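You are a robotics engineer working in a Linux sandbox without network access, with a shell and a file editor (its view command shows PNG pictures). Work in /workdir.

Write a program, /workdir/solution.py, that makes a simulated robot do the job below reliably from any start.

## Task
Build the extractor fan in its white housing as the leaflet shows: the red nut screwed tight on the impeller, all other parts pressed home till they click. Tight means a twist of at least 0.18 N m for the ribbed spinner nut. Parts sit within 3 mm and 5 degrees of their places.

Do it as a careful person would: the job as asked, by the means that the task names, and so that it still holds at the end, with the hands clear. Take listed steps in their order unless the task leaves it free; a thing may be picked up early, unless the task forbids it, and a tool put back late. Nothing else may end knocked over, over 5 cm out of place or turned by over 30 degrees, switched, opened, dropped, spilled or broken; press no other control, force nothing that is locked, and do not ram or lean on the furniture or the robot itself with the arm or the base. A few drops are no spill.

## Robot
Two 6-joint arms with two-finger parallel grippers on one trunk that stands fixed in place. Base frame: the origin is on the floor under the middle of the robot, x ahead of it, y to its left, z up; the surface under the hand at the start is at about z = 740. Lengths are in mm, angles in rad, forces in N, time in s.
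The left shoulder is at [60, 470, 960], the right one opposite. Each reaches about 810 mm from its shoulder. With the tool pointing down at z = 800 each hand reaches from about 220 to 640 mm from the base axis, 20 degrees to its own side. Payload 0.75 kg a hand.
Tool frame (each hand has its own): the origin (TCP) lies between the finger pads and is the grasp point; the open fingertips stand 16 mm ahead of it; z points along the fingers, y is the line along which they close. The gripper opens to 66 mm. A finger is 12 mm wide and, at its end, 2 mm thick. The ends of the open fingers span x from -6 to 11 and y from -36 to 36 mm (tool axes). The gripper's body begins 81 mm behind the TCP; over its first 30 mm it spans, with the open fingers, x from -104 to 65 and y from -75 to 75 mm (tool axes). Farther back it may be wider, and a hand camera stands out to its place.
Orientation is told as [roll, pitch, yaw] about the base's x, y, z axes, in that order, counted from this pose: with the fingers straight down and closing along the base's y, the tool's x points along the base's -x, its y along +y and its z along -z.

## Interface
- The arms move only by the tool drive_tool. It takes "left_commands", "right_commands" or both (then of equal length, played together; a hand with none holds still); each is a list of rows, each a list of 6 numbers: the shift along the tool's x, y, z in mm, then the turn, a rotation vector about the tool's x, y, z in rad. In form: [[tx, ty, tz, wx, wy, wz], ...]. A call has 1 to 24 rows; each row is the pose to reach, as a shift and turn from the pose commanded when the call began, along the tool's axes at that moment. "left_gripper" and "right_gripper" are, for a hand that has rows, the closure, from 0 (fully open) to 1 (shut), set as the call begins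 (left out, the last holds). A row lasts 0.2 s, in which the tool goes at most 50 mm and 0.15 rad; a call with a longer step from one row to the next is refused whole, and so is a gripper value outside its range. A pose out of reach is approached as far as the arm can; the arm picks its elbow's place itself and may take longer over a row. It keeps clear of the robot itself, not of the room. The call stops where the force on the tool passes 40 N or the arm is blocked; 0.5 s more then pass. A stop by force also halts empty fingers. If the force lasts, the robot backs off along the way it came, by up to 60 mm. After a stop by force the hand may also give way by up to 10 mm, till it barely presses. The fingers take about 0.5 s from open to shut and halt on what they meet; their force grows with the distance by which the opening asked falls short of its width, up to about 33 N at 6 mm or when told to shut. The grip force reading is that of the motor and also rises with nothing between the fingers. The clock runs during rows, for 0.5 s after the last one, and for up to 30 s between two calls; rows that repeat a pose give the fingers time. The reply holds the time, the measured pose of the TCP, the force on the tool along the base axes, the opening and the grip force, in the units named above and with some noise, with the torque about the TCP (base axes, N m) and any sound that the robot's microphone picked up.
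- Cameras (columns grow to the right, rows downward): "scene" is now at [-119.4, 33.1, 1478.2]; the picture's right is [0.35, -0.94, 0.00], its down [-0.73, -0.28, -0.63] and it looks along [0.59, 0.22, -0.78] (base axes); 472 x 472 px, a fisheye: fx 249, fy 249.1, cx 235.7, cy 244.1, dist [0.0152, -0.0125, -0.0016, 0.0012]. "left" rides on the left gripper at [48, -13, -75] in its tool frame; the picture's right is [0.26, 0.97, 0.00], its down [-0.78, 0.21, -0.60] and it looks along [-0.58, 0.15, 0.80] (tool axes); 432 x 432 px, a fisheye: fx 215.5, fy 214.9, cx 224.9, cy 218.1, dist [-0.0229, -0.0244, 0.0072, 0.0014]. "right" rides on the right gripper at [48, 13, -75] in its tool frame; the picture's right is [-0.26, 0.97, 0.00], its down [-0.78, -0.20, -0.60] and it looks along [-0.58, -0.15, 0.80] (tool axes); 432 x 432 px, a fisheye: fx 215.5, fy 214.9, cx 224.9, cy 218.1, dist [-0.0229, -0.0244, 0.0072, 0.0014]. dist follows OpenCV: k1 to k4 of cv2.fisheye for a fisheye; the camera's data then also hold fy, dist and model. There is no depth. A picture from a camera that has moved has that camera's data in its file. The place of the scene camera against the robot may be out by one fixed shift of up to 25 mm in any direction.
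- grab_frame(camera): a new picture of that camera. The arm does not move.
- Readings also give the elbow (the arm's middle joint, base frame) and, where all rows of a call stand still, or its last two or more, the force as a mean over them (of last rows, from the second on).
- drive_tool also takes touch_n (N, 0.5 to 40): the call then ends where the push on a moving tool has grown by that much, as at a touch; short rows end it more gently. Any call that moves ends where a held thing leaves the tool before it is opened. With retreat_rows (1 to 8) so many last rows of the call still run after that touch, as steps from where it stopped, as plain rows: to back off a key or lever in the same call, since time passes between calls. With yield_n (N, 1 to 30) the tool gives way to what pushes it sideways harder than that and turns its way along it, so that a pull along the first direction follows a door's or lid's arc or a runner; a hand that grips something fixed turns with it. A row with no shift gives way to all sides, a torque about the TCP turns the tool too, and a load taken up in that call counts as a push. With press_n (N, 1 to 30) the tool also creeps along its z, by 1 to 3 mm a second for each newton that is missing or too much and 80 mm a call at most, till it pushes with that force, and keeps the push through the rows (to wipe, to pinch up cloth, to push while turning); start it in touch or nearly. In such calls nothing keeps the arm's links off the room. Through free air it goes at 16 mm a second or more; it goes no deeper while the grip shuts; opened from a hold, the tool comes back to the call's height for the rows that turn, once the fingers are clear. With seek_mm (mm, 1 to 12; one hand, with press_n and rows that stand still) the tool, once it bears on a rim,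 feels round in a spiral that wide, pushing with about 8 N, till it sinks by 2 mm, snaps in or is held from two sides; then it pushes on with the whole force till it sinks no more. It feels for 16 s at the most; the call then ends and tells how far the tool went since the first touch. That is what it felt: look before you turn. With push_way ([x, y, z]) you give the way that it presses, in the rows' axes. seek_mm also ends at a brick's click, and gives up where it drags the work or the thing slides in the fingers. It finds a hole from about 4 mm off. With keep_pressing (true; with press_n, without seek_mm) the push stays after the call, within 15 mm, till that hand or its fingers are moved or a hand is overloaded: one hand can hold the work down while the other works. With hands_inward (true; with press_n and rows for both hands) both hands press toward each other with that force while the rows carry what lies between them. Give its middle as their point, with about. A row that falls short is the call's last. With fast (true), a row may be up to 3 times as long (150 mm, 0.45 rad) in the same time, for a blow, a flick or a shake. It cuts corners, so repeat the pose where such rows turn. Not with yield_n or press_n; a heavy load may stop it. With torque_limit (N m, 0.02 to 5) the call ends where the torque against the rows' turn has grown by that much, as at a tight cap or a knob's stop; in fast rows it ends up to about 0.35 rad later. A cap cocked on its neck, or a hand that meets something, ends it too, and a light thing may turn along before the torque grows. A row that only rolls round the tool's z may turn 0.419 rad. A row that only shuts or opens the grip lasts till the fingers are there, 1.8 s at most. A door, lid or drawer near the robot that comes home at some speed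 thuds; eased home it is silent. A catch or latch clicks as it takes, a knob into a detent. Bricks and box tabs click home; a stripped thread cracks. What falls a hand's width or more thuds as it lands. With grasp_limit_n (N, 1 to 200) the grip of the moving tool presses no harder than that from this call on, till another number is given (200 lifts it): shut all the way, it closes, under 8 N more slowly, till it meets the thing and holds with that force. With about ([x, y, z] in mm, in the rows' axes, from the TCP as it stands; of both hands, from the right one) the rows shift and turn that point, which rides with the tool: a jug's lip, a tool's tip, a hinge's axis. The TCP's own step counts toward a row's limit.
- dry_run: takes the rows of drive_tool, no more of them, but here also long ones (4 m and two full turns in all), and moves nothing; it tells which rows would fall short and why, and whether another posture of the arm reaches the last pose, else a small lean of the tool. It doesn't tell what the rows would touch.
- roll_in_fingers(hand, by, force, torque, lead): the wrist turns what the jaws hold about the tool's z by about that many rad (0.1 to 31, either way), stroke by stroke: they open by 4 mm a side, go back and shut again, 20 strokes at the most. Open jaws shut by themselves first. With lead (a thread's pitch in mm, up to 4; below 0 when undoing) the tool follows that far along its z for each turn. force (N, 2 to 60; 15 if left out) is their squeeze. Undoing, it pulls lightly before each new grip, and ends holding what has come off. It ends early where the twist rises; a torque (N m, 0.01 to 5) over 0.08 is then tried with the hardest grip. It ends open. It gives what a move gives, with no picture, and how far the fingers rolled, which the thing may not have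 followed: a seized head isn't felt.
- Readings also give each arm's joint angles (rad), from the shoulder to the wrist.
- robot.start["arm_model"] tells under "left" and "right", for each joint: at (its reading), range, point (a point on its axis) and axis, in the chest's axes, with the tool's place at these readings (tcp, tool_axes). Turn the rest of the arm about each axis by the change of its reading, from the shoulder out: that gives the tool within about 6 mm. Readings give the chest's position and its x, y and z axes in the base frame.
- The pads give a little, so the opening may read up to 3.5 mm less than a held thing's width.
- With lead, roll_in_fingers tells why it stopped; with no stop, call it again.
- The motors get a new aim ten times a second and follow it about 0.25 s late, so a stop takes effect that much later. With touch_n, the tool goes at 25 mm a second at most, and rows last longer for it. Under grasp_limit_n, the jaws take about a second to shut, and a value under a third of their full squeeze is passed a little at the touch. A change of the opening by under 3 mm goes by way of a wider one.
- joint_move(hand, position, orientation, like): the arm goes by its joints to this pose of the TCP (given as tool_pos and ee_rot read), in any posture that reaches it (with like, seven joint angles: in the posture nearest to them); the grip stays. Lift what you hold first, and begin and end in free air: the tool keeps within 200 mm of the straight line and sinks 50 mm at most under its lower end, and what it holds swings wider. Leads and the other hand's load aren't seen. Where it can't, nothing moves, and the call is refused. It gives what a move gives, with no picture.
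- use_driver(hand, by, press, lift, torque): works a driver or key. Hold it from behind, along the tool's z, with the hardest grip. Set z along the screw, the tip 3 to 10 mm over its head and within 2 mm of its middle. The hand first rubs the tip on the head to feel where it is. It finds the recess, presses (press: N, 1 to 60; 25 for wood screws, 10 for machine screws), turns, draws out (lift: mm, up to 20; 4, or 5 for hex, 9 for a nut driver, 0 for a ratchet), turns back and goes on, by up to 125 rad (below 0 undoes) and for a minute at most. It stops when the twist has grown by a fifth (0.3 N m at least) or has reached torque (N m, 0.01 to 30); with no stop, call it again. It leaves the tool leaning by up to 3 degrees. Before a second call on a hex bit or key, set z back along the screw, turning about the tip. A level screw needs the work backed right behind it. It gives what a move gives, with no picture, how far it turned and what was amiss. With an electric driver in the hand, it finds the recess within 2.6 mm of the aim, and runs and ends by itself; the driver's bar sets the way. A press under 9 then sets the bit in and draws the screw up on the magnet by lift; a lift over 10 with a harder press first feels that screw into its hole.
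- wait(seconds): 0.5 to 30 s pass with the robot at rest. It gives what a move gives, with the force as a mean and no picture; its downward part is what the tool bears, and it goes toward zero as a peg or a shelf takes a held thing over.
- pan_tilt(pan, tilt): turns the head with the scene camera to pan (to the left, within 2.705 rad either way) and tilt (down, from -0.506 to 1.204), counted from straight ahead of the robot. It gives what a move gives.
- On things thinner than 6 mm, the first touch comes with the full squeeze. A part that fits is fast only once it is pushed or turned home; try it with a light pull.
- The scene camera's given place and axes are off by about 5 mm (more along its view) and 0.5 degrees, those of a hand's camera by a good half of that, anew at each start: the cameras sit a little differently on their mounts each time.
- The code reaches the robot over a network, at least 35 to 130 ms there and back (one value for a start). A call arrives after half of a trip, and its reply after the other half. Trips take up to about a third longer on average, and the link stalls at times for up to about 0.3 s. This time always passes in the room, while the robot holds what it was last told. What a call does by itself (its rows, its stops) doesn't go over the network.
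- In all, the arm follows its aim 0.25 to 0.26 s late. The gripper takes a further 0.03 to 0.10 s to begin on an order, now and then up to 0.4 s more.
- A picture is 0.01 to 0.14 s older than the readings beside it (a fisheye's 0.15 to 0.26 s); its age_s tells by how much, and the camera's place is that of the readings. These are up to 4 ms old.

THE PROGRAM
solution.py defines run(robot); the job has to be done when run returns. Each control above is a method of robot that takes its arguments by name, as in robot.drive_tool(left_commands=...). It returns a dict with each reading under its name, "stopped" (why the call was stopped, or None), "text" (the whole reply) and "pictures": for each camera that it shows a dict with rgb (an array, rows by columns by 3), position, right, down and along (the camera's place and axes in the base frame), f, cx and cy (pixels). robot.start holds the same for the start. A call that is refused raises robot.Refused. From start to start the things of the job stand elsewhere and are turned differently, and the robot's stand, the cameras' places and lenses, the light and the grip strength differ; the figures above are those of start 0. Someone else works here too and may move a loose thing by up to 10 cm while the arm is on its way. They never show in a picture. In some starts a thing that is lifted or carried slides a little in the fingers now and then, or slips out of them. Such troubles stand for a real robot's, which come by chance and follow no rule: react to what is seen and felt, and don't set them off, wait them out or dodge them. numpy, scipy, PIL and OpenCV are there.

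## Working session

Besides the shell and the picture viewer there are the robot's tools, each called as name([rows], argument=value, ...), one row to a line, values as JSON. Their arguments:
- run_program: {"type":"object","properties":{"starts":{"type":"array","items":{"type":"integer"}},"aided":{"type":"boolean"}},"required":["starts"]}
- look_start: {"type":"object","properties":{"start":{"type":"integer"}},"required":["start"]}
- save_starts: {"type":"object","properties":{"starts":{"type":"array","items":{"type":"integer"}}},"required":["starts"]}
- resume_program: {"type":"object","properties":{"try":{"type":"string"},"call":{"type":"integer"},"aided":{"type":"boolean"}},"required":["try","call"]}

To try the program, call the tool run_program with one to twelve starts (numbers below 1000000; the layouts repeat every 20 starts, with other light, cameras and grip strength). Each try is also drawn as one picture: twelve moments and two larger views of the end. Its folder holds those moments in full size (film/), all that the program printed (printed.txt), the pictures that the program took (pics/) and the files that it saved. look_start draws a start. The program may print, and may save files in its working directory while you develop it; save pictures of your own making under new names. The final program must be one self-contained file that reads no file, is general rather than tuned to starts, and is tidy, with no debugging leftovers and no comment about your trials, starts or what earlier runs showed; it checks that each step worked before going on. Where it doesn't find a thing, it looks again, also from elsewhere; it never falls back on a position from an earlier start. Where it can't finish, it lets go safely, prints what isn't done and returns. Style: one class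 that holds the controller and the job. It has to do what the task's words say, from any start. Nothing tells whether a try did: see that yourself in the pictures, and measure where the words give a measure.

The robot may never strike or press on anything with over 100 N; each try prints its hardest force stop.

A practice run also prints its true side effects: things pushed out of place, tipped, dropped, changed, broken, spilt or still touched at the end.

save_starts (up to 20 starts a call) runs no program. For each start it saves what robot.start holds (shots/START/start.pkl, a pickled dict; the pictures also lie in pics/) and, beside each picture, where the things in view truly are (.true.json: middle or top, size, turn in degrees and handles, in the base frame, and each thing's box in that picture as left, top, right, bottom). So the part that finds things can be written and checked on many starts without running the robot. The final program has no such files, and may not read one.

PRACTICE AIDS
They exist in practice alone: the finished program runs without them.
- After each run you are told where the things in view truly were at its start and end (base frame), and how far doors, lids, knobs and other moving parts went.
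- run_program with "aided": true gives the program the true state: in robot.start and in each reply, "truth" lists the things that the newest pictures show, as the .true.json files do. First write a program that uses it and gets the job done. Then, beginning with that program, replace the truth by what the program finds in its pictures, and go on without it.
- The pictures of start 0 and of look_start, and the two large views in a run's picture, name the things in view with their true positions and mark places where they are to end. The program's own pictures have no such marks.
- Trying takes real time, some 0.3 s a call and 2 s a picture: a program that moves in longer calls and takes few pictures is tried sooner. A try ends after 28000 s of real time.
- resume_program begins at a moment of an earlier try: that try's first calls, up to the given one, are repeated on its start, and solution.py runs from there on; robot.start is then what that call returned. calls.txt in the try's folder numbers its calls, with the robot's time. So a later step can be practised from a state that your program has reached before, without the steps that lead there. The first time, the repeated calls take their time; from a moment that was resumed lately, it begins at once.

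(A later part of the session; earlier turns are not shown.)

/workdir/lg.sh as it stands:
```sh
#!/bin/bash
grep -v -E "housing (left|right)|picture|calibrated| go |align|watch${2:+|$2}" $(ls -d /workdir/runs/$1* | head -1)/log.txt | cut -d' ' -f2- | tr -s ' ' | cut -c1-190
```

resume_program(try="077_start121", call=216, aided=true)

```text
start 121: the program ran to its end; ended at 488 s after 115 calls; force stops 0; side effects: none; picture: runs/079_start121/film.png
truly, at the start (base frame, mm): fan impeller middle [639.0, 191.0, 753.0], turned -70.0 degrees; fan motor middle [539.0, 215.0, 776.0], turned -96.0 degrees; ribbed spinner nut middle [489.0, -428.0, 748.0], turned -105.0 degrees; timer module middle [642.0, -398.0, 752.0], turned -55.0 degrees; switch module middle [712.0, -400.0, 752.0], turned -75.0 degrees; fan cover middle [529.0, -256.0, 761.0], turned -95.0 degrees; grille slat middle [536.0, 336.0, 760.0], turned -63.0 degrees; grille slat middle [561.0, 349.0, 760.0], turned -63.0 degrees; grille slat middle [586.0, 361.0, 760.0], turned -63.0 degrees; grille slat middle [610.0, 374.0, 760.0], turned -63.0 degrees; grille slat middle [635.0, 387.0, 760.0], turned -63.0 degrees
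truly, at the end (base frame, mm): fan impeller middle [580.0, 1.0, 801.0], turned -81.0 degrees; fan motor middle [580.0, 0.0, 786.0], turned -93.0 degrees; ribbed spinner nut middle [545.0, 10.0, 803.0], turned -54.0 degrees; timer module middle [642.0, -398.0, 752.0], turned -55.0 degrees; switch module middle [712.0, -400.0, 752.0], turned -75.0 degrees; fan cover middle [529.0, -256.0, 761.0], turned -95.0 degrees; grille slat middle [536.0, 336.0, 760.0], turned -63.0 degrees; grille slat middle [561.0, 349.0, 760.0], turned -63.0 degrees; grille slat middle [586.0, 361.0, 760.0], turned -63.0 degrees; grille slat middle [610.0, 374.0, 760.0], turned -63.0 degrees; grille slat middle [635.0, 387.0, 760.0], turned -63.0 degrees; leaflet middle [814.0, -130.0, 873.0], turned -93.0 degrees; slat stand middle [586.0, 361.0, 748.0], turned -63.0 degrees
Trying again: the nut is not on the shaft.
266, in _capped
    if b.robot.n>CAP: raise KeyError('cap')
                      ^^^^^^^^^^^^^^^^^^^^^
KeyError: 'cap'
```

```bash
cd /workdir; ./lg.sh 079 "sweep" | cut -c1-170 | head -50
```

```text
c220 measure nut 0.02 1 [ 0. -0. 0.02 0. 0. -0. ] T[ 0. -0. 16.5 0. 0. 16.5] [0, 0]
c225 measure nut 0.00 0 [0. 0. 0. 0. 0. 0.] T[ 0. 0. 16.5 0. 0. 16.5] [0, 0]
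c226 Setback the nut is not on the shaft
 truth capacitor 593 -413 752 y-66 t0
c235 onhousing nut 1.00 0.60 71 T[536.4 6.9 810.1 85.8 131.8 -11.5] [ 0.24 -0.32 -0.91]
c238 near nut 0.67 30 0.69 T[537.6 7.1 812.1 87.7 133.5 -13.6]
c241 near nut 0.63 36 0.18 T[537. 6.9 813.9 87.3 133.1 -13.3]
c244 near nut 0.63 42 0.81 T[537.1 7. 813.4 87.9 133.8 -13.1]
c245 settled right 1 [-0.14 0.24 -0.98 -0.2 0.08 0.33]
c248 gripped nut 0.00
 truth impeller 580 1 801 y-74 t0; nut 544 6 803 y-47 t155
c261 onhousing nut 1.00 0.55 65 T[537.8 10.8 809.8 -0. 166.3 -26. ] [ 0.2 -0.3 -0.93]
c264 near nut 0.59 30 1.15 T[536.8 10.6 810.6 -0.1 163.6 -29.5]
c267 near nut 0.46 26 0.36 T[537.2 10.7 810.3 0.1 165.1 -28.5]
c270 near nut 0.37 22 0.31 T[536.3 10.5 810.9 0.5 165.2 -30.5]
c271 settled right 1 [ 0.26 0.18 -0.18 -0.63 0.35 -0.05]
c274 gripped nut 0.00
c285 onhousing nut 1.00 0.59 70 T[537.2 10.8 810.5 86.7 132. -13.5] [ 0.22 -0.34 -0.92]
c288 near nut 0.35 18 0.37 T[536.2 10.5 810.8 85.8 130.5 -14.8]
c291 near nut 0.48 28 0.43 T[536.1 10.5 811. 86.9 131.9 -14.4]
c294 near nut 0.36 21 0.59 T[536.6 10.6 810.8 86.9 131.9 -14.3]
c295 settled right 1 [-0.97 0.39 0.04 0.01 -0.34 0.15]
c298 gripped nut 0.00
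 truth impeller 580 1 801 y-81 t0; nut 545 10 803 y-54 t155
c309 onhousing nut 1.00 0.58 67 T[538.9 15.5 810.2 159.6 0. 11.1] [ 0.13 -0.34 -0.93]
c312 near nut 0.47 24 0.10 T[537.7 15.3 810.5 156.5 0.6 15.9]
c315 near nut 0.46 26 0.35 T[537.3 15.2 810.9 158.6 0.3 13.3]
c318 near nut 0.30 18 0.64 T[537.3 15.3 811. 157.5 -0. 12. ]
c319 settled right 1 [-0.16 0.69 -0.57 -0.32 0.51 -0.1 ]
c322 gripped nut 0.00
experiment:2263 fit_all:2176 fit_part:2152 fetch:1508 pick:1462 locate:1275 look_on_housing:1252 view:1237 look:1080 _capped:2266 Error KeyError('cap')
```

```bash
cd /workdir && ls && wc -l src/*.py && cat final.py && cat mk.sh
```

```text
bak
dev
final.py
lg.sh
mk.sh
pics
runs
shots
solution.py
src
st.sh
start0
v
   198 src/a_geometry.py
   306 src/b_vision.py
   319 src/c_models.py
   251 src/d_control.py
   262 src/e_seeing.py
   358 src/f_handling.py
   139 src/g_job.py
   308 src/h_slats.py
    66 src/i_build.py
  2207 total
import ast,glob
s=''.join(open(f).read() for f in sorted(glob.glob('/workdir/src/[a-y]_*.py')))
lines=s.split('\n'); drop=set()
for n in ast.walk(ast.parse(s)):
    if isinstance(n,ast.Expr) and isinstance(n.value,ast.Call) and getattr(n.value.func,'attr','')=='note':
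        drop|=set(range(n.lineno-1,n.end_lineno))
s='\n'.join(l for i,l in enumerate(lines) if i not in drop).rstrip('\n')+'\n\n\ndef run(robot):\n    FanBuilder(robot).build()\n'
s=s.replace('\n\nclass Setback','\n\n\n# ---------------------------------------------------------------- the controller and the job\n\n\nclass Setback') if '# ---------------------------------------------------------------- the controller' not in s else s
s=s.replace('except self.robot.Refused as reason:\n            return self.send','except self.robot.Refused:\n            return self.send')
ast.parse(s); assert 'note(' not in s and '_nut(self' not in s.replace('_nut(self, hand','')
open('/workdir/solution.py','w').write(s); print(len(s.split('\n')),'lines')
#!/bin/bash
# mk.sh experiment [run checkpoint]
cd /workdir; cat src/[a-y]_*.py dev/hooks.py dev/$1.py > solution.py
if [ -n "$2" ]; then f=$(ls -d runs/$2* | head -1)/ck_$3.pkl; echo "_RESUME='$(base64 -w0 $f)'" >> solution.py; python3 -c "import pickle;print('$f call',pickle.load(open('$f','rb'))[0])"; else echo "_RESUME=None" >> solution.py; fi
python3 -c "import ast;ast.parse(open('solution.py').read())"
```

```bash
cd /workdir && cat src/a_geometry.py src/b_vision.py src/c_models.py
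```

```text
"""Builds the extractor fan: motor, impeller, nut, three modules, cover, five slats.

Lengths are in mm, angles in rad unless a name says degrees; poses are 4 x 4 matrices in the base frame.
"""
import re
from contextlib import suppress
from functools import lru_cache
from itertools import product
from types import SimpleNamespace as Record

import cv2
import numpy as np
from scipy.spatial import KDTree
from scipy.spatial.transform import Rotation

# ---------------------------------------------------------------- geometry


def rotation(vector):
    return cv2.Rodrigues(np.asarray(vector, float))[0]


def rot_x(angle):
    c, s = np.cos(angle), np.sin(angle)
    return np.array([[1, 0, 0], [0, c, -s], [0, s, c]])


def rot_y(angle):
    c, s = np.cos(angle), np.sin(angle)
    return np.array([[c, 0, s], [0, 1, 0], [-s, 0, c]])


def rot_z(angle):
    c, s = np.cos(angle), np.sin(angle)
    return np.array([[c, -s, 0], [s, c, 0], [0, 0, 1]])


def pose(axes=None, place=(0, 0, 0)):
    T = np.eye(4)
    if axes is not None:
        T[:3, :3] = axes
    T[:3, 3] = place
    return T


def shift(x=0., y=0., z=0.):
    return pose(None, (x, y, z))


def inverse(T):
    return pose(T[:3, :3].T, -T[:3, :3].T @ T[:3, 3])


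def apply(T, points):
    return np.asarray(points, float) @ T[:3, :3].T + T[:3, 3]


def from_twist(twist):
    return pose(rotation(twist[3:]), twist[:3])


def to_twist(T):
    return np.r_[T[:3, 3], Rotation.from_matrix(T[:3, :3]).as_rotvec()]


def turned(T, axes, point):
    """Pose T after the rotation `axes` (base frame) about `point`."""
    return pose(axes, point - axes @ point) @ T


def tipped(T, sway, pitch, height=0.):
    """Pose T with its top tipped toward its -x and its -y end dipped (degrees), about a point at `height` in it."""
    return T @ shift(z=height) @ pose(rot_x(np.radians(pitch)) @ rot_y(-np.radians(sway))) @ shift(z=-height)


def between(A, B, part):
    turn = to_twist(inverse(A) @ B)[3:]
    return pose(A[:3, :3] @ rotation(turn * part), A[:3, 3] + (B[:3, 3] - A[:3, 3]) * part)


def yaw_of(T):
    return np.arctan2(T[1, 0] - T[0, 1], T[0, 0] + T[1, 1])


def upright(T):
    return T[2, 2] > .95


def wrap(angle, period=2 * np.pi):
    return (angle + period / 2) % period - period / 2


def steps(start, end, longest):
    return np.linspace(start, end, int(abs(end - start) / longest) + 2)[1:]


def norm(vectors):
    return np.linalg.norm(vectors, axis=-1)


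def unit(vectors):
    return vectors / np.maximum(norm(vectors), 1e-12)[..., None]


# ---------------------------------------------------------------- the arms

HANDS = ('left', 'right')
OTHER = {'left': 'right', 'right': 'left'}
SIDE = {'left': 1, 'right': -1}
SHOULDER = {'left': np.array([60., 470, 960]), 'right': np.array([60., -470, 960])}
UPPER_ARM, FOREARM, HAND = np.array([59.55, 0, 300]), 300., 199.74
LOWEST = np.array([-3., -1.8, .25, -3., -1.8, -3.])
HIGHEST = np.array([3., 1.2217, 3.05, 3., 2.19, 3.])
STIFFNESS = np.array([43., 265, 227, 78, 37, 10.4])                  # N m per rad
SAG = np.radians([0, .03, 0, -.2, .1, 0])                            # unread yield per N m of weight
DOWN = np.diag([-1., 1, -1])
FLANGE = rot_y(np.pi / 2)
MOUNT = {'left': pose(rotation([-.5442, -.4187, 1.2644]), [48.2, -12.8, -74.4]),
         'right': pose(rotation([-.4484, -.5826, 1.7598]), [48.2, 12.6, -75.9])}
OPENING = 66.
TIP = np.array([10., 0, 15.5])                                       # lowest corner of a leaning finger


def leaning(heading, lean, sway=0.):
    """Tool axes (degrees): fingers lean toward `heading`, close across it, and sway about it."""
    heading, lean, sway = np.radians([heading, lean, sway])
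    return rot_z(heading) @ rot_x(sway) @ rot_y(-lean) @ DOWN


def chain(hand, q):
    """Tool pose, joint axes and points on them, for waist, shoulder, elbow and three wrist angles."""
    waist = rot_z(q[0])
    upper = waist @ rot_y(q[1])
    fore = upper @ rot_y(q[2] - np.pi / 2)
    rolled = fore @ rot_x(q[3])
    bent = rolled @ rot_y(q[4])
    elbow = SHOULDER[hand] + upper @ UPPER_ARM
    wrist = elbow + FOREARM * fore[:, 0]
    axes = np.array([waist[:, 2], waist[:, 1], waist[:, 1], fore[:, 0], rolled[:, 1], bent[:, 0]])
    points = np.array([SHOULDER[hand]] * 2 + [elbow] + [wrist] * 3)
    return pose(bent @ rot_x(q[5]) @ FLANGE, wrist + HAND * bent[:, 0]), axes, points


def forward(hand, q):
    return chain(hand, q)[0]


def jacobian(hand, q):
    T, axes, points = chain(hand, q)
    return np.vstack([np.cross(axes, T[:3, 3] - points).T, axes.T])


def solve(hand, T, near=None, spare=1e-6):
    """Joint angles for a tool pose, elbow up, the wrist as `near` has it and `spare` mm or more short of full reach."""
    wrist = T[:3, 3] - HAND * T[:3, 2] - SHOULDER[hand]
    upper = norm(UPPER_ARM)
    span = np.clip(norm(wrist), 20, upper + FOREARM - spare)
    rise = np.arctan2(wrist[2], np.hypot(wrist[0], wrist[1]))
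    at_shoulder = np.arccos((upper ** 2 + span ** 2 - FOREARM ** 2) / (2 * upper * span))
    at_wrist = np.arccos((FOREARM ** 2 + span ** 2 - upper ** 2) / (2 * FOREARM * span))
    waist = np.arctan2(wrist[1], wrist[0])
    shoulder = np.arctan2(UPPER_ARM[2], UPPER_ARM[0]) - rise - at_shoulder
    M = (rot_z(waist) @ rot_y(at_wrist - rise)).T @ T[:3, :3] @ FLANGE.T
    q = np.array([waist, shoulder, np.pi / 2 - rise + at_wrist - shoulder,
                  np.arctan2(M[1, 0], -M[2, 0]), np.arccos(np.clip(M[0, 0], -1, 1)), np.arctan2(M[0, 1], M[0, 2])])
    if near is None:
        return q
    options = [near + wrap(option - near) for option in (q, q * [1, 1, 1, 1, -1, 1] + [0, 0, 0, np.pi, 0, np.pi])]
    return min(options, key=lambda option: norm(option - near))


def weight_torque(hand, q):
    """What the arm's own weight puts on each joint, in N m."""
    T, axes, points = chain(hand, q)
    masses = ((1., points[1] + .65 * (points[2] - points[1]), 2), (.9, points[2] + .55 * (points[3] - points[2]), 3),
              (.85, apply(T, [-15, 0, -110]), 6))
    torque = np.zeros(6)
    for mass, centre, joints in masses:
        torque[:joints] += (np.cross(centre - points, [0, 0, -9.81e-3 * mass]) * axes).sum(1)[:joints]
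    return torque


def slack(hand, q):
    """Middle and half width of the band in which friction lets a joint's aim lie off its angle."""
    load = weight_torque(hand, q) / STIFFNESS
    return (-load * [0, .56, .5, .6, 0, 0] - [0, .004, 0, 0, 0, 0],
            abs(load) * [0, .56, 0, 0, 0, 0] + [.003, .002, .006, .004, .006, .002])


def heading_of(tool):
    """The way, in degrees, across which the fingers close."""
    return np.degrees(np.arctan2(-tool[0, 1], tool[1, 1]))


def bearing(hand, place):
    """The way, in degrees, from a shoulder to a place."""
    return np.degrees(np.arctan2(*(place[:3] - SHOULDER[hand])[1::-1]))

# ---------------------------------------------------------------- pictures and outlines


def make_picture(data):
    axes = np.array([data['right'], data['down'], data['along']], float).T
    left, _, right = np.linalg.svd(axes)
    told = pose(left @ right, data['position'])
    return Record(rgb=np.asarray(data['rgb'], np.float32), focal=np.array([data['f'], data.get('fy', data['f'])]),
                  centre=np.array([data['cx'], data['cy']]), dist=np.array(data['dist']), told=told, pose=told,
                  blockers=[], classes=None)


def to_pixels(picture, seen):
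    """Fisheye projection of points given in the camera's frame."""
    off_axis = np.maximum(np.hypot(seen[..., 0], seen[..., 1]), 1e-9)
    angle = np.arctan2(off_axis, seen[..., 2])
    radius = angle * np.polyval(np.r_[picture.dist[::-1], 1], angle ** 2)
    return picture.centre + picture.focal * (radius / off_axis)[..., None] * seen[..., :2]


def project(picture, points):
    return to_pixels(picture, apply(inverse(picture.pose), points))


def rays(picture, pixels):
    flat = (np.asarray(pixels, float) - picture.centre) / picture.focal
    radius = angle = norm(flat)
    for _ in range(8):
        angle = radius / np.polyval(np.r_[picture.dist[::-1], 1], angle ** 2)
    seen = np.concatenate([unit(flat) * np.sin(angle)[..., None], np.cos(angle)[..., None]], -1)
    return seen @ picture.pose[:3, :3].T


def on_level(picture, pixels, height):
    way, eye = rays(picture, pixels), picture.pose[:3, 3]
    return eye + way * ((height - eye[2]) / np.minimum(way[..., 2], -1e-3))[..., None]


def sample(image, pixels):
    pixels = pixels.astype(np.float32)
    return cv2.remap(image, pixels[..., 0], pixels[..., 1], cv2.INTER_LINEAR)


def in_frame(picture, pixels, border=4):
    size = np.array(picture.rgb.shape[1::-1])
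    inside = (pixels > border).all(-1) & (pixels < size - 1 - border).all(-1)
    return inside & (norm((pixels - picture.centre) / picture.focal) < 1. - border / picture.focal[0])


def circle(radius, centre=(0, 0), corners=32):
    angles = np.arange(corners) * 2 * np.pi / corners
    return radius * np.c_[np.cos(angles), np.sin(angles)] + centre


def rectangle(half_x, half_y, centre=(0, 0)):
    return np.array([[1., -1], [1, 1], [-1, 1], [-1, -1]]) * [half_x, half_y] + centre


def solid(*levels):
    """A convex body from stacked (height, polygon) levels, with its faces and edges."""
    corner = np.array([np.c_[polygon, np.full(len(polygon), height)] for height, polygon in levels], float)
    following = np.roll(corner, -1, 1)
    sides = unit(np.cross(following[1:] - corner[:-1], corner[1:] - following[:-1]))
    up = np.tile([0., 0, 1], (1, corner.shape[1], 1))
    normal = np.concatenate([-up, sides, up])
    offset = (normal * np.concatenate([corner[:1], corner[:-1], corner[-1:]])).sum(2)
    face = np.arange(offset.size).reshape(offset.shape)
    return Record(normal=normal.reshape(-1, 3), offset=offset.ravel(), corners=corner.reshape(-1, 3),
                  start=np.concatenate([corner, corner[:-1]]).reshape(-1, 3),
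                  end=np.concatenate([following, corner[1:]]).reshape(-1, 3),
                  face_a=np.r_[face[:-1].ravel(), face[1:-1].ravel()],
                  face_b=np.r_[face[1:].ravel(), np.roll(face[1:-1], 1, 1).ravel()])


def prism(polygon, bottom, top):
    return solid((bottom, polygon), (top, polygon))


def turned_body(*profile):
    return solid(*[(height, circle(radius)) for height, radius in profile])


def silhouette(body, eye):
    """Starts, ends and outward directions of the edges that bound a convex body as seen from `eye`."""
    facing = body.normal @ eye > body.offset
    rim = facing[body.face_a] != facing[body.face_b]
    return body.start[rim], body.end[rim], body.normal[body.face_a[rim]] + body.normal[body.face_b[rim]]


def loop(polygon, height):
    """A level polygon as edges, in the form of `silhouette`."""
    start = np.c_[polygon, np.full(len(polygon), height)]
    end = np.roll(start, -1, 0)
    return start, end, np.cross(end - start, [0, 0, 1])


def hidden(body, eye, points, margin=0.):
    """Which points a convex body, grown by `margin`, hides from `eye`."""
    a = body.normal @ eye - body.offset - margin
    b = points @ body.normal.T - body.offset - margin
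    crossing = a / np.where(a == b, 1e-9, a - b)
    enter = np.where((a > 0) & (b <= 0), crossing, 0).max(1)
    leave = np.where((a <= 0) & (b > 0), crossing, 1).min(1)
    return (enter < leave) & ~((a > 0) & (b > 0)).any(1)


def unblocked(picture, points, blockers=()):
    free = np.ones(len(points), bool)
    for body, T, margin in list(picture.blockers) + list(blockers):
        back = inverse(T)
        free &= ~hidden(body, apply(back, picture.pose[:3, 3]), apply(back, points), margin)
    return free


def edge_points(picture, model, T, blockers=(), spacing=3.):
    """Points along the edges of a model at pose T that the picture should show.

    A model's `edges(eye)` lists (starts, ends, outward directions, colour); the colour is a weighting of red, green
    and blue that falls across the edge going outward, or zero for any change. Its `bodies` hide edges behind them.
    """
    eye = apply(inverse(T), picture.pose[:3, 3])
    found = []
    for start, end, outward, colour in model.edges(eye):
        length = norm(project(picture, apply(T, start)) - project(picture, apply(T, end)))
        run = np.r_[0, np.cumsum(np.minimum(length, 400))]
        at = np.arange(spacing / 2, run[-1], spacing)
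        i = np.searchsorted(run, at) - 1
        part = (at - run[i]) / (run[i + 1] - run[i])
        found.append((start[i] + (end - start)[i] * part[:, None], (end - start)[i], outward[i],
                      np.tile(colour, (len(i), 1))))
    points, along, outward, colour = (np.concatenate(column) for column in zip(*found))
    pixels = project(picture, apply(T, points))
    own = [(body, T, -.3) for body in model.bodies]
    keep = in_frame(picture, pixels) & unblocked(picture, apply(T, points), own + list(blockers))
    points, pixels = points[keep], pixels[keep]
    tangent = unit(project(picture, apply(T, points + .01 * unit(along[keep]))) - pixels)
    normal = tangent[:, ::-1] * [1, -1]
    away = project(picture, apply(T, points + .01 * unit(outward[keep]))) - pixels
    normal *= np.sign((normal * away).sum(1))[:, None]
    return Record(points=points, pixels=pixels, normal=normal, colour=colour[keep].astype(np.float32))


def match_edges(picture, edges, reach):
    """Looks across each edge point for the best step; adds where it lies and how much it counts."""
    offsets = np.arange(-reach - 1, reach + 1.01, .5)
    line = edges.pixels[:, None] + offsets[None, :, None] * edges.normal[:, None]
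    aside = (edges.normal[:, ::-1] * [1, -1])[:, None]
    profile = sum(sample(picture.rgb, line + k * aside) for k in (-1, 0, 1)) / 3
    change, offsets = profile[:, :-2] - profile[:, 2:], offsets[1:-1]
    fall = np.where(edges.colour.any(1)[:, None], (change * edges.colour[:, None]).sum(2), norm(change) / 1.7)
    best = np.argmax((fall * np.exp(-.5 * (offsets / reach) ** 2))[:, 1:-1], 1) + 1
    before, peak, after = (fall[np.arange(len(fall)), best + k] for k in (-1, 0, 1))
    offset = offsets[best] + .5 * np.clip(.5 * (before - after) / np.minimum(before - 2 * peak + after, -1e-6), -1, 1)
    edges.found = edges.pixels + offset[:, None] * edges.normal
    edges.weight = np.clip(peak / 20, 0, 1) * (peak > 4) * (peak >= np.maximum(before, after))
    return edges


def edge_error(picture, edges, T):
    return ((edges.found - project(picture, apply(T, edges.points))) * edges.normal).sum(1)


def fit(pictures, model, T, spread, reaches=(6, 4, 2.5, 2), blockers=(), prior=None):
    """Refines a model's pose on its edges in one or more pictures.

    `spread` is how far the pose may stray from `prior` along and about the model's own axes. Returns the pose, the
    information that the pictures hold on it, and the share and number of edge points that agree.
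    """
    prior = T if prior is None else prior
    hold = np.diag(1 / np.maximum(spread, 1e-6) ** 2)
    nudges = [from_twist(twist) for twist in np.eye(6) * 1e-4]
< truncated lines 370-545 >
...gh = body.corners.min(0), body.corners.max(0)
    boxed = np.maximum(low - local, local - high).max(1)
    near = boxed < max(boxed.min(), 0) + 25
    return np.maximum((local[near] @ body.normal.T - body.offset).max(1), boxed[near]).min()


def clearance(points, obstacles):
    """How far points stay from the obstacles, the robot's base and the table, to which they may come a little nearer."""
    return min([points[:, 2].min() - TABLE + 6, distance(BASE, np.eye(4), points)]
               + [distance(body, T, points) for body, T in obstacles])


def ring(radius, height, corners=10):
    return np.c_[circle(radius, corners=corners), np.full(corners, height)]


def grid(xs, ys, height):
    return np.array([[x, y, height] for x in xs for y in ys], float)


def frame(half_x, half_y, height):
    """Corners and middles of the sides of a level rectangle."""
    return np.delete(grid((-half_x, 0, half_x), (-half_y, 0, half_y), height), 4, 0)


def turns(count, period):
    return [pose(rot_z(period * k / count)) for k in range(count)]


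def plain_model(body, colour, marks, period, knobs=(), knob_colour=ANY):
    """A convex part of one colour, with `knobs` on it; `period` is the turn after which it looks the same, 0 if round."""
    def edges(eye):
        return [(*silhouette(body, eye), colour)] + [(*silhouette(knob, eye), knob_colour) for knob in knobs]
    return Record(edges=edges, bodies=[body, *knobs], hull=body, marks=marks, period=period,
                  starts=turns(12, period) if period else [np.eye(4)])


def block(half_x, half_y, height):
    """A box with a bevel round its foot."""
    outline = rectangle(half_x, half_y)
    return solid((0, rectangle(half_x - 1.4, half_y - 1.4)), (1.4, outline), (height, outline))


def housing_model():
    sockets = [prism(circle(12.2, (0, 72.2)), 0, 6.7), prism(rectangle(23.45, 11.4, (0, -72.2)), 0, 6.7),
               prism(rectangle(12.3, 17.35, (-72.1, 0)), 0, 6.9)]
    plate = prism(rectangle(93.1, 93.1), -2.8, 0)

    def edges(eye):
        return ([(*silhouette(socket, eye), DARK_ON_WHITE) for socket in sockets]
                + [(*silhouette(plate, eye), WHITE_ON_BLUE), (*loop(circle(50.4, corners=72), 0), DARK)])
    posts = [prism(rectangle(8, 8, centre), 0, 13) for centre in rectangle(82, 82)]
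    return Record(edges=edges, bodies=sockets, hull=prism(rectangle(93.1, 93.1), -PLATE, 0), posts=posts)


def motor_model():
    can = turned_body((0, 21), (29, 21), (30, 20))
    boss = turned_body((30, 9), (36.3, 9), (37, 8.3))
    shaft = turned_body((37, 4), (71, 4), (72, 3))

    def edges(eye):
        band = [(*loop(circle(21.1), height)[:2], np.tile([0, 0, way], (32, 1)), DARK_ON_WHITE)
                for height, way in ((14.9, -1), (22.7, 1))]
        return band + [(*silhouette(can, eye), ANY), (*silhouette(boss, eye), DARK), (*silhouette(shaft, eye), ANY)]
    return Record(edges=edges, bodies=[can, boss, shaft], hull=turned_body((0, 21), (30, 21), (72, 4)), period=0,
                  starts=[np.eye(4)],
                  marks=[('grey', ring(15, 30)), ('dark', ring(7, 34)), ('table', ring(38, 20))])


def impeller_model():
    hub, neck = turned_body((0, 18), (15.5, 18)), turned_body((15.5, 13.6), (25.3, 13.6), (26, 12.9))
    strip = rectangle(14.7, .5, (32.8, 0))
    blades = [solid(*[(height, strip @ rot_z(angle + lag)[:2, :2].T) for height, lag in ((2.8, -.63), (15.6, 0))])
              for angle in np.arange(7) * 2 * np.pi / 7]

    def edges(eye):
        return ([(*silhouette(body, eye), ANY) for body in blades + [neck]]
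                + [(*loop(circle(17.8), 15.3), ANY), (*loop(circle(4.3), 26), DARK)])
    return Record(edges=edges, bodies=blades + [hub, neck], hull=turned_body((0, 48), (16, 48), (26, 14)),
                  period=2 * np.pi / 7, starts=turns(4, 2 * np.pi / 7),
                  marks=[('grey', ring(10, 26)), ('grey', ring(32, 9, 16)), ('table', ring(58, 8))])


def cover_model():
    shell = prism(rectangle(93.1, 93.1), 0, 42)
    walls = [prism(rectangle(*halves), 0, 42) for way in (-74.9, 74.9)
             for halves in ((18.2, 93.1, (way, 0)), (93.1, 18.2, (0, way)))]
    teeth = [prism(rectangle(6.5, 3.8, (x, y)), 28, 42) for x in SLOTS[1:] + 9.5 for y in (-60.5, 60.5)]

    def edges(eye):
        start, end, outward = loop(rectangle(56.7, 56.8), 42)
        near = ((start - eye) * outward).sum(1) < 0
        gaps = [loop(rectangle(3, 3.3, (x, y)), 42) for x in SLOTS for y in (-60.5, 60.5)]
        return [(*silhouette(shell, eye), WHITE_ON_BLUE), (start[near], end[near], -outward[near], BRIGHT),
                (*(np.concatenate([gap[k][::2] for gap in gaps]) for k in range(3)), DARK)]
    return Record(edges=edges, bodies=[], hull=shell, pieces=walls, teeth=teeth, period=np.pi, starts=turns(2, np.pi),
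                  marks=[('white', np.r_[frame(66, 70, 42), frame(84, 84, 42)]), ('table', frame(116, 116, 30)),
                         ('table', frame(20, 20, 42))])


def end_edges(slat, eye):
    """The short edges in the outline of a slat that lies along y."""
    outline = silhouette(slat, eye)
    return (*(column[abs(outline[0] - outline[1])[:, 1] < 2] for column in outline), ANY)


def slat_model():
    body = solid(*[(height, rectangle(2.5 - bevel, 63.5 - bevel)) for height, bevel in ((0, 1), (1, 0), (19, 0), (20, 1))])

    def edges(eye):
        brim = np.array([[[2.5 * np.sign(eye[0]), y, 19]] for y in (-63, 63)])
        corner = np.sign(eye) * [2.5, 63.5, 0] + np.array([[[0, 0, 1]], [[0, 0, 19]]])
        return ([(*silhouette(body, eye), ANY), (*brim, np.array([[0, 0, -1.]]), BRIGHT)] + [end_edges(body, eye)] * 2
                + [(*corner, np.array([[np.sign(eye[0]), 0, 0]]), ANY)] * int(abs(eye[1]) > 63.5))
    return Record(edges=edges, bodies=[body], hull=prism(rectangle(2.5, 63.5), 0, 20), period=np.pi)


@lru_cache(None)
def stand_model(notches):
    """The stand with slats in the given notches."""
    base = prism(rectangle(70, 50), 0, 10)
    cuts = np.r_[-70, (NOTCHES[:, None] + [-3.3, 3.3]).ravel(), 70].reshape(-1, 2)
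    blocks = [prism(rectangle((end - start) / 2, 5, ((start + end) / 2, y)), 10, 17)
              for start, end in cuts for y in (-45, 45)]
    slats = [prism(rectangle(2.5, 63.5, (NOTCHES[k], 0)), 10, 29.5) for k in notches]

    def edges(eye):
        return ([(*silhouette(base, eye), WARM)] + [(*silhouette(block, eye), ANY) for block in blocks]
                + [(*loop(rectangle(2.4, 63.4, (NOTCHES[k], 0)), 29.5), BRIGHT) for k in notches]
                + [end_edges(slat, eye) for slat in slats] * 2)
    return Record(edges=edges, bodies=slats + blocks, hull=prism(rectangle(70, 64), 0, 30),
                  pieces=[base] + slats + blocks, period=np.pi, starts=[shift(x) for x in (0, -28, -14, 14, 28)],
                  marks=[('warm', grid((-66, -42, -14, 14, 42, 66), (-42, 0, 42), 12)),
                         ('table', np.r_[grid((-84, 84), (-40, 0, 40), 12), grid((-42, -14, 14, 42), (-66, 66), 12)])])


HOUSING = housing_model()
MODELS = {
    'motor': motor_model(),
    'impeller': impeller_model(),
    'nut': plain_model(turned_body((0, 11.8), (1.1, 12.9), (10.4, 12.9), (15.8, 7.9)), RED,
                       [('red', ring(8, 11)), ('table', ring(26, 9))], 0, [prism(circle(4, corners=12), -.2, 0)], -RED),
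    'capacitor': plain_model(turned_body((0, 9), (23.7, 9), (25, 8)), WARM,
                             [('warm', np.r_[ring(4, 4, 4), ring(4, 11, 4)]), ('table', ring(24, 13))], 0,
                             [prism(circle(7.15, corners=16), 25, 25.2)], -WARM),
    'timer': plain_model(block(20, 8, 23), GREEN,
                         [('green', grid((-16, -9, 9, 16), (-4, 4), 20)), ('table', frame(32, 20, 15))], np.pi,
                         [prism(circle(4.45, corners=16), 23, 25.2)], -GREEN),
    'switch': plain_model(block(8.9, 14, 22), DARK,
                          [('dark', grid((-5, 5), (-10, 0, 10), 12)), ('table', frame(21, 26, 12))], np.pi,
                          [prism(circle(2.45, (0, y), 12), 22, 24) for y in (-8, 8)], WARM),
    'cover': cover_model(),
    'stand': stand_model((0, 1, 2, 3, 4)),
    **dict.fromkeys(SLATS, slat_model())}
ON_SIDE, ON_END, UPSIDE_DOWN = rot_x(np.pi / 2), rot_y(np.pi / 2), rot_x(np.pi)
FALLS = {'motor': [ON_SIDE], **dict.fromkeys(('nut', 'capacitor'), [ON_SIDE, UPSIDE_DOWN]),
         **dict.fromkeys(('timer', 'switch'), [ON_SIDE, ON_END, UPSIDE_DOWN])}
SMALL = ('nut', 'capacitor', 'timer', 'switch')
BADGES = {'capacitor': ring(3, 25, 4), 'timer': ring(2, 25, 4), 'switch': grid((0,), (-8, 8), 24)}


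def middle(model):
    """The middle of a part's main body."""
    return np.array([0, 0, model.bodies[0].corners[:, 2].max() / 2])


def foot(model, T):
    """The height of a part's lowest point."""
    return apply(T, model.hull.corners)[:, 2].min()


def raised(name, T):
    """Whether a part is up on the housing rather than on the table."""
    return foot(MODELS[name], T) > TABLE + 30


def laid(model, axes, spot):
    """The pose in which a part with these axes rests on a spot."""
    return pose(axes, spot - [*(axes @ middle(model))[:2], foot(model, pose(axes))])


def about_slat(axes):
    """A turn of a slat about its middle."""
    return turned(np.eye(4), axes, np.array([0, 0, 10.]))


SLAT_TURNS = [about_slat(axes) for axes in (np.eye(3), rot_z(np.pi), rot_x(np.pi), rot_y(np.pi))]


def slat_grip(lean, along, flat=False):
    """A slat's pose in fingers that hold it `along` mm left of its middle, by its faces or, `flat`, by its edges."""
    axes = leaning(-90, lean)
    return inverse(pose(axes, [0, along, 10 - flat] - axes @ TIP)) @ about_slat(rot_y(flat * np.pi / 2))


def slats_along(ends):
    """The poses of a slat, on edge or flat, that has this piece of a long edge."""
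    way = unit(ends[1] - ends[0])
    side, spare = unit(np.cross(way, [0, 0, 1])), max(63.5 - norm(ends[1] - ends[0]) / 2, 0)
    edge = pose(np.c_[side, way, np.cross(side, way)], ends.mean(0))
    poses = [edge @ pose(rot_y(roll)) @ shift(y=y) for roll in np.arange(4) * np.pi / 2
             for y in ((-spare, spare) if spare > 4 else (0,))]
    return [T if T[2, 2] > -.5 else T @ SLAT_TURNS[3] for T in poses]


def loose_in_slots(seat, heights):
    """Poses of a slat whose ends stand at these heights over their places in a pair of slots."""
    return [shift(y=(left - right) / 8, z=(left + right) / 2) @ tipped(seat, 0, (left - right) / 2.1)
            for left, right in product(heights, repeat=2)]


def fit_stray(pictures, T, hiders, reaches=(5, 3, 2, 1.5)):
    """Fits a slat that lies anyhow; one that comes near the table is taken to touch it."""
    model = MODELS[SLATS[0]]
    gap = foot(model, T) - TABLE
    return fit(pictures, model, T, np.array([4, 5, 4, .1, .03, .1]), reaches, hiders, shift(z=-gap * (gap < 6)) @ T)


def stray_slat(pictures, near, within, things, likely):
    """The score and pose of the best fit of a slat among the `things`: a `likely` one or any `within` reach of a place.

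    It has to be pale, to end where a slat ends, to rest on something without sinking into it, and to be no known thing.
    """
    model, hiders = MODELS[SLATS[0]], [(body, T, 0.) for body, T in things]
    known = KDTree(np.concatenate([apply(T, skin([body], 3.)) for body, T in things]))
    edges = [ends for ends in edges_in_space(pictures, np.arange(TABLE - 2, TABLE + 150, 2.5), 35, 135)
             if norm((ends.mean(0) - near)[:2]) < within and np.mean(known.query(np.linspace(*ends, 9))[0] < 4) < .7]
    fits = [(0, None)]
    for guess in likely + [T for ends in edges[:30] for T in slats_along(ends) if foot(model, T) > TABLE - 8]:
        found = fit_stray(pictures, guess, hiders)
        core, outside = (apply(found.pose, points) for points in (grid((0,), range(-55, 56, 11), 10), skin([model.hull])))
        resting = clearance(core, things) > -1 and clearance(outside, things) < 12
        if found.share > .45 and resting and known.query(core)[0].max() > 9:
            pale = np.concatenate([sample(picture.classes['grey'], project(picture, core)[None])[0]
                                   [unblocked(picture, core, hiders)] for picture in pictures])
            beyond = max(fit(pictures, model, found.pose @ shift(y=y), np.zeros(6), (1.5,), hiders).count
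                         for y in (-50, 50))
            paleness = np.nansum(pale) / max(np.isfinite(pale).sum(), 1)
            fits.append((found.share * (found.count - beyond / 2) * paleness, found.pose))
    return max(fits, key=lambda option: option[0])


def badge_weight(pictures, name, T):
    """Over 1 where pictures that face a part's top show its knobs or its disc, under 1 where they show its plain colour."""
    facing = [picture for picture in pictures if name in BADGES
              and unit(apply(inverse(T), picture.pose[:3, 3]) - BADGES[name][0])[2] > .4]
    plain = [likeness(picture, [(MODELS[name].marks[0][0], BADGES[name])], T[None, :3, 3], T[:3, :3])[0]
             for picture in facing]
    plain = [value for value in plain if np.isfinite(value)]
    return 1.3 - .8 * np.mean(plain) if plain else 1.


def convincing(name, found, strictness=1.):
    """Whether a fit shows a thing. Grey blades have faint edges; long straight edges also match when far out."""
    needed = {'impeller': .25, 'cover': .46, 'stand': .44, **dict.fromkeys(SLATS, .38)}.get(name, .33)
    return found.share > needed * strictness and found.count > 10


def job(hand, across, corner, leans, seat, hover, rim, limit, button):
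    """How a part is handled.

    It is `across` wide between the jaws, which take it at one of `leans` with the fingers' lowest corner at `corner`
    (ahead, left, above its foot). It is measured `hover` above its `seat` on the housing, first meets that `rim` above
    it, is pushed with up to `limit` N while held, and after that is pressed at its `button`.
    """
    return Record(hand=hand, across=across, corner=np.array(corner, float), leans=leans, seat=seat, hover=hover,
                  rim=rim, limit=limit, button=button, play=16 if across > 6 else 7)


JOBS = {
    'motor': job('left', 8, (3, 0, 48), (42, 46), (0, 0, -55), 62, 13, 13, (0, 0, 72)),
    'impeller': job('left', 27.2, (3, 0, 18), (42, 46), (0, 0, -17), 50, 35, 5, None),
    'nut': job('right', 26, (4, 0, 2.5), (46, 50), (0, 0, 9), 22, 8, 0, None),
    'capacitor': job('left', 18, (3, 0, 12), (42, 35, 48, 54), (0, 72.2, 0), 20, 7, 13, (0, 0, 25)),
    'timer': job('right', 16, (3, 0, 12), (42, 35, 46, 30, 50, 25, 54, 58, 62), (0, -72.2, 0), 20, 7, 13, (-10, 0, 23)),
    'switch': job('right', 28, (2, 0, 11.5), (42, 35, 46, 30, 50, 25, 54, 58, 62), (-72.1, 0, 0), 20, 7, 13, (0, 0, 22)),
    'cover': job('right', 36.4, (3, -74.9, 30), (40, 35, 45, 30, 25, 50, 55), (0, 0, 0), 30, 13, 8, (0, -74.9, 42)),
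    **{name: job('left', 5, (0, 0, 10), (62, 58, 52, 46, 38, 30, 22), (x, 0, 29), 26, 13, 4, (0, 0, 20))
       for name, x in zip(SLATS, SLOTS)}}
```

```bash
cd /workdir && sed -n 168,306p src/b_vision.py; sed -n 1,45p src/c_models.py
```

```text
    """
    prior = T if prior is None else prior
    hold = np.diag(1 / np.maximum(spread, 1e-6) ** 2)
    nudges = [from_twist(twist) for twist in np.eye(6) * 1e-4]
    result = Record(pose=T, information=np.zeros((6, 6)), share=0., count=0)
    for reach in reaches:
        views = [(picture, edge_points(picture, model, T, blockers)) for picture in pictures]
        views = [(picture, match_edges(picture, edges, reach)) for picture, edges in views if len(edges.points)]
        if not views:
            return result
        weight = np.concatenate([edges.weight for _, edges in views])
        for _ in range(3):
            error, *nudged = (np.concatenate([edge_error(picture, edges, T @ nudge) for picture, edges in views])
                              for nudge in [np.eye(4)] + nudges)
            slope = (error - np.array(nudged)).T / 1e-4
            trust = weight / (1 + (error / (reach / 4)) ** 2)
            information = slope.T @ (slope * trust[:, None])
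            pull = slope.T @ (trust * error) - hold @ to_twist(inverse(prior) @ T)
            T = T @ from_twist(np.linalg.solve(information + hold, pull))
    agree = (abs(error) < 1.2) & (weight > 0)
    return Record(pose=T, information=information, share=agree.mean(), count=agree.sum())


def slide_into_place(picture, model, T, reach, turns=(0,), scales=(1,), blockers=()):
    """Where the model's outline best fits the picture when slid, turned and scaled: its edge points and pixels."""
    edges = edge_points(picture, model, T, blockers, spacing=4)
    if len(edges.points) < 10:
        return edges, None
    blur = cv2.GaussianBlur(picture.rgb, (0, 0), 2.)
    across, down = cv2.Sobel(blur, -1, 1, 0) / 8, cv2.Sobel(blur, -1, 0, 1) / 8
    offsets = np.arange(-reach, reach + 1, 2)
    slides = np.stack(np.meshgrid(offsets, offsets), -1).reshape(-1, 2)
    middle, best, best_score = edges.pixels.mean(0), None, -np.inf
    for turn in turns:
        for scale in scales:
            pixels = (edges.pixels - middle) @ rot_z(turn)[:2, :2].T * scale + middle
            tried = pixels[:, None] + slides
            rise = sum((sample(slope, tried) * edges.colour[:, None]).sum(2) * edges.normal[:, k:k + 1]
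                       for k, slope in enumerate((across, down)))
            score = np.clip(-rise, -4, 10).sum(0)
            if score.max() > best_score:
                best, best_score = pixels + slides[score.argmax()], score.max()
    return edges, best


def pose_from_pixels(picture, points, pixels, T, spread):
    """The pose near T that puts model points on these pixels."""
    prior, hold = T, np.diag(1 / np.maximum(spread, 1e-6) ** 2)
    for _ in range(5):
        now = project(picture, apply(T, points))
        slope = np.stack([(project(picture, apply(T @ from_twist(twist), points)) - now).ravel() / 1e-4
                          for twist in np.eye(6) * 1e-4], 1)
        pull = slope.T @ (pixels - now).ravel() - hold @ to_twist(inverse(prior) @ T)
        T = T @ from_twist(np.linalg.solve(slope.T @ slope + hold, pull))
    return T


def straight_edges(picture):
    """The pixels at both ends of each long straight edge in a picture."""
    def curved(flat):
        return to_pixels(picture, np.concatenate([(flat - 330) / 220, np.ones_like(flat[..., :1])], -1))
    straightened = sample(picture.rgb, curved(np.dstack(np.meshgrid(np.arange(660.), np.arange(660.)))))
    lines = cv2.createLineSegmentDetector(quant=1.).detect(straightened.mean(2).astype(np.uint8))[0]
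    lines = np.zeros((0, 2, 2)) if lines is None else lines.reshape(-1, 2, 2).astype(float)
    return curved(lines[norm(lines[:, 0] - lines[:, 1]) > 25])


def edges_in_space(pictures, heights, shortest, longest):
    """The ends of straight edges, clearest first, each put at the heights at which the other pictures show it too."""
    levels, found = np.array(list(product(heights, repeat=2))), []
    blurs = [cv2.GaussianBlur(picture.rgb.mean(2), (0, 0), 1.2) for picture in pictures]
    slopes = [np.dstack([cv2.Sobel(blur, -1, 1, 0), cv2.Sobel(blur, -1, 0, 1)]) / 8 for blur in blurs]
    for ends in (on_level(picture, pixels, levels) for picture in pictures for pixels in straight_edges(picture)):
        length = norm(ends[:, 0] - ends[:, 1])
        fitting, contrast = np.flatnonzero((shortest < length) & (length < longest)), []
        if len(fitting):
            for picture, slope in zip(pictures, slopes):
                line = project(picture, np.linspace(ends[fitting, 0], ends[fitting, 1], 14, axis=1))
                across = unit(line[:, -1:] - line[:, :1])[..., ::-1] * [1, -1]
                contrast.append(abs(np.clip((sample(slope, line) * across).sum(2), -6, 6).mean(1)))
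            score = np.median(contrast, 0) + np.mean(contrast, 0)
            best = fitting[score.argmax()]
            found.append((score.max() * length[best] ** .5, ends[best]))
    return [ends for _, ends in sorted(found, key=lambda edge: -edge[0])]


def ramp(values, start, end):
    return np.clip((values - start) / (end - start), 0, 1)


def colour_classes(picture, table_height):
    """How much each pixel looks like each kind of surface, judged against the table's own colour; NaN if unseen."""
    rows, columns = picture.rgb.shape[:2]
    pixels = np.stack(np.meshgrid(np.arange(0, columns, 3), np.arange(0, rows, 3)), -1).reshape(-1, 2)
    places = on_level(picture, pixels, table_height + 10)
    seen = in_frame(picture, pixels) & (rays(picture, pixels)[:, 2] < -.1) & unblocked(picture, places)
    tone = np.log(cv2.GaussianBlur(picture.rgb, (0, 0), .7) + 6)
    table = tone[pixels[:, 1], pixels[:, 0]][seen & (norm(places[:, :2] - [550, 0]) < 520)]
    blueness = table[:, 2] - table[:, 0]
    tone = tone - np.median(table[blueness > np.percentile(blueness, 85) - .12], 0)
    warm, green, light = tone @ np.float32([1, 0, -1]), tone @ np.float32([-1, 2, -1]), tone.mean(2)
    plain = ramp(abs(green), .35, .2)
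    neutral = ramp(warm, .1, .22) * ramp(warm, .7, .5) * plain
    classes = {'table': ramp(warm, .22, .1) * plain * ramp(light, -1.1, -.8), 'dark': ramp(light, -.45, -.9) * plain,
               'grey': neutral * ramp(light, -1.1, -.8), 'white': neutral * ramp(light, .1, .3),
               'warm': ramp(warm, .45, .75) * ramp(green, -.45, -.25), 'green': ramp(green, .25, .7),
               'red': ramp(warm, .45, .75) * ramp(green, -.25, -.5)}
    seen = np.kron(seen.reshape(-1, len(range(0, columns, 3))), np.ones((3, 3)))[:rows, :columns]
    return {name: np.where(seen, image, np.nan).astype(np.float32) for name, image in classes.items()}


def likeness(picture, marks, places, axes):
    """For each place, how well the picture shows the colours of a model's marks there; NaN where it can't tell."""
    score = np.ones(len(places))
    for name, points in marks:
        pixels = project(picture, places[:, None] + points @ axes.T).astype(np.float32)
        values = cv2.remap(picture.classes[name], pixels[..., 0], pixels[..., 1], cv2.INTER_NEAREST,
                           borderValue=np.nan)
        known = np.isfinite(values).sum(1)
        score *= np.where(known > .4 * len(points), np.nansum(values, 1) / np.maximum(known, 1), np.nan)
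    return score


def search(pictures, marks, places, yaws, count=3):
    """The few likely upright poses of a model's marks among these places and yaws, each with its score."""
    scores = np.array([[likeness(picture, marks, places, rot_z(yaw)) for picture in pictures] for yaw in yaws])
    scores = np.nansum(scores, 1) / np.maximum(np.isfinite(scores).sum(1), 1)
    found = []
    for _ in range(count):
        turn, at = np.unravel_index(scores.argmax(), scores.shape)
        if scores[turn, at] < max([.12] + [score / 2 for score, _ in found]):
            break
        near = norm(places - places[at]) < 12
        weight = ramp(scores[turn], .85 * scores[turn, at], scores[turn, at] + 1e-6) * near + 1e-9 * near
        found.append((scores[turn, at], pose(rot_z(yaws[turn]), weight @ places / weight.sum())))
        scores[:, norm(places - places[at]) < 25] = 0
    return found


# ---------------------------------------------------------------- the things

TABLE = 740.
PLATE = 65.                                                          # top of the housing above the table
ANY, BRIGHT, DARK = np.zeros(3), np.full(3, 1 / 3), np.full(3, -1 / 3)
WHITE_ON_BLUE, DARK_ON_WHITE, WARM = np.array([1, 0, -.3]), np.array([0, 0, -1.]), np.array([.8, 0, -.8])
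RED, GREEN = np.array([.8, -.4, -.4]), np.array([-.5, 1, -.5])
NOTCHES = np.arange(-2, 3) * 28.                                     # where the slats stand in their stand
SLOTS = np.arange(2, -3, -1) * 19.                                   # and where in the cover
DIP = 2.5                                                            # degrees by which a slat's far end leads
FIRMLY = 7.5                                                         # the push that takes a part down after its click
STROKE = .25                                                         # the nut's way down the shaft in one stroke
SLATS = tuple(f'{order} slat' for order in ('first', 'second', 'third', 'fourth', 'fifth'))


def finger_bodies(width):
    shape = ((-90, -26, 24, 0, 28), (-45, -30, 30, 0, 27), (16.5, -3, 10, 0, 2.5))
    return [solid(*[(z, rectangle((x1 - x0) / 2, (y1 - y0) / 2, ((x0 + x1) / 2, side * (width + y0 + y1) / 2)))
                    for z, x0, x1, y0, y1 in shape]) for side in (1, -1)]


HAND_BODIES = [prism(rectangle(28, 76), -135, -78), prism(rectangle(22, 38, (44, 0)), -100, -71),
               prism(rectangle(40, 36, (-65, 0)), -135, -81), prism(rectangle(32, 40), -240, -135)]
BASE = prism(rectangle(228, 600), 0, 778)


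def skin(bodies, spacing=10.):
    """Points along the edges of some bodies."""
    return np.unique(np.concatenate([np.linspace(start, end, int(norm(end - start) / spacing) + 2)
                                     for body in bodies for start, end in zip(body.start, body.end)]).round(1), axis=0)


@lru_cache(None)
def hand_skin(width):
    return np.concatenate([skin(finger_bodies(width), 5.), skin(HAND_BODIES)])


def distance(body, T, points):
    """The least distance from points to a convex body at pose T; a little short beside its edges."""
    local = apply(inverse(T), points)
    low, high = body.corners.min(0), body.corners.max(0)
    boxed = np.maximum(low - local, local - high).max(1)
    near = boxed < max(boxed.min(), 0) + 25
    return np.maximum((local[near] @ body.normal.T - body.offset).max(1), boxed[near]).min()
```

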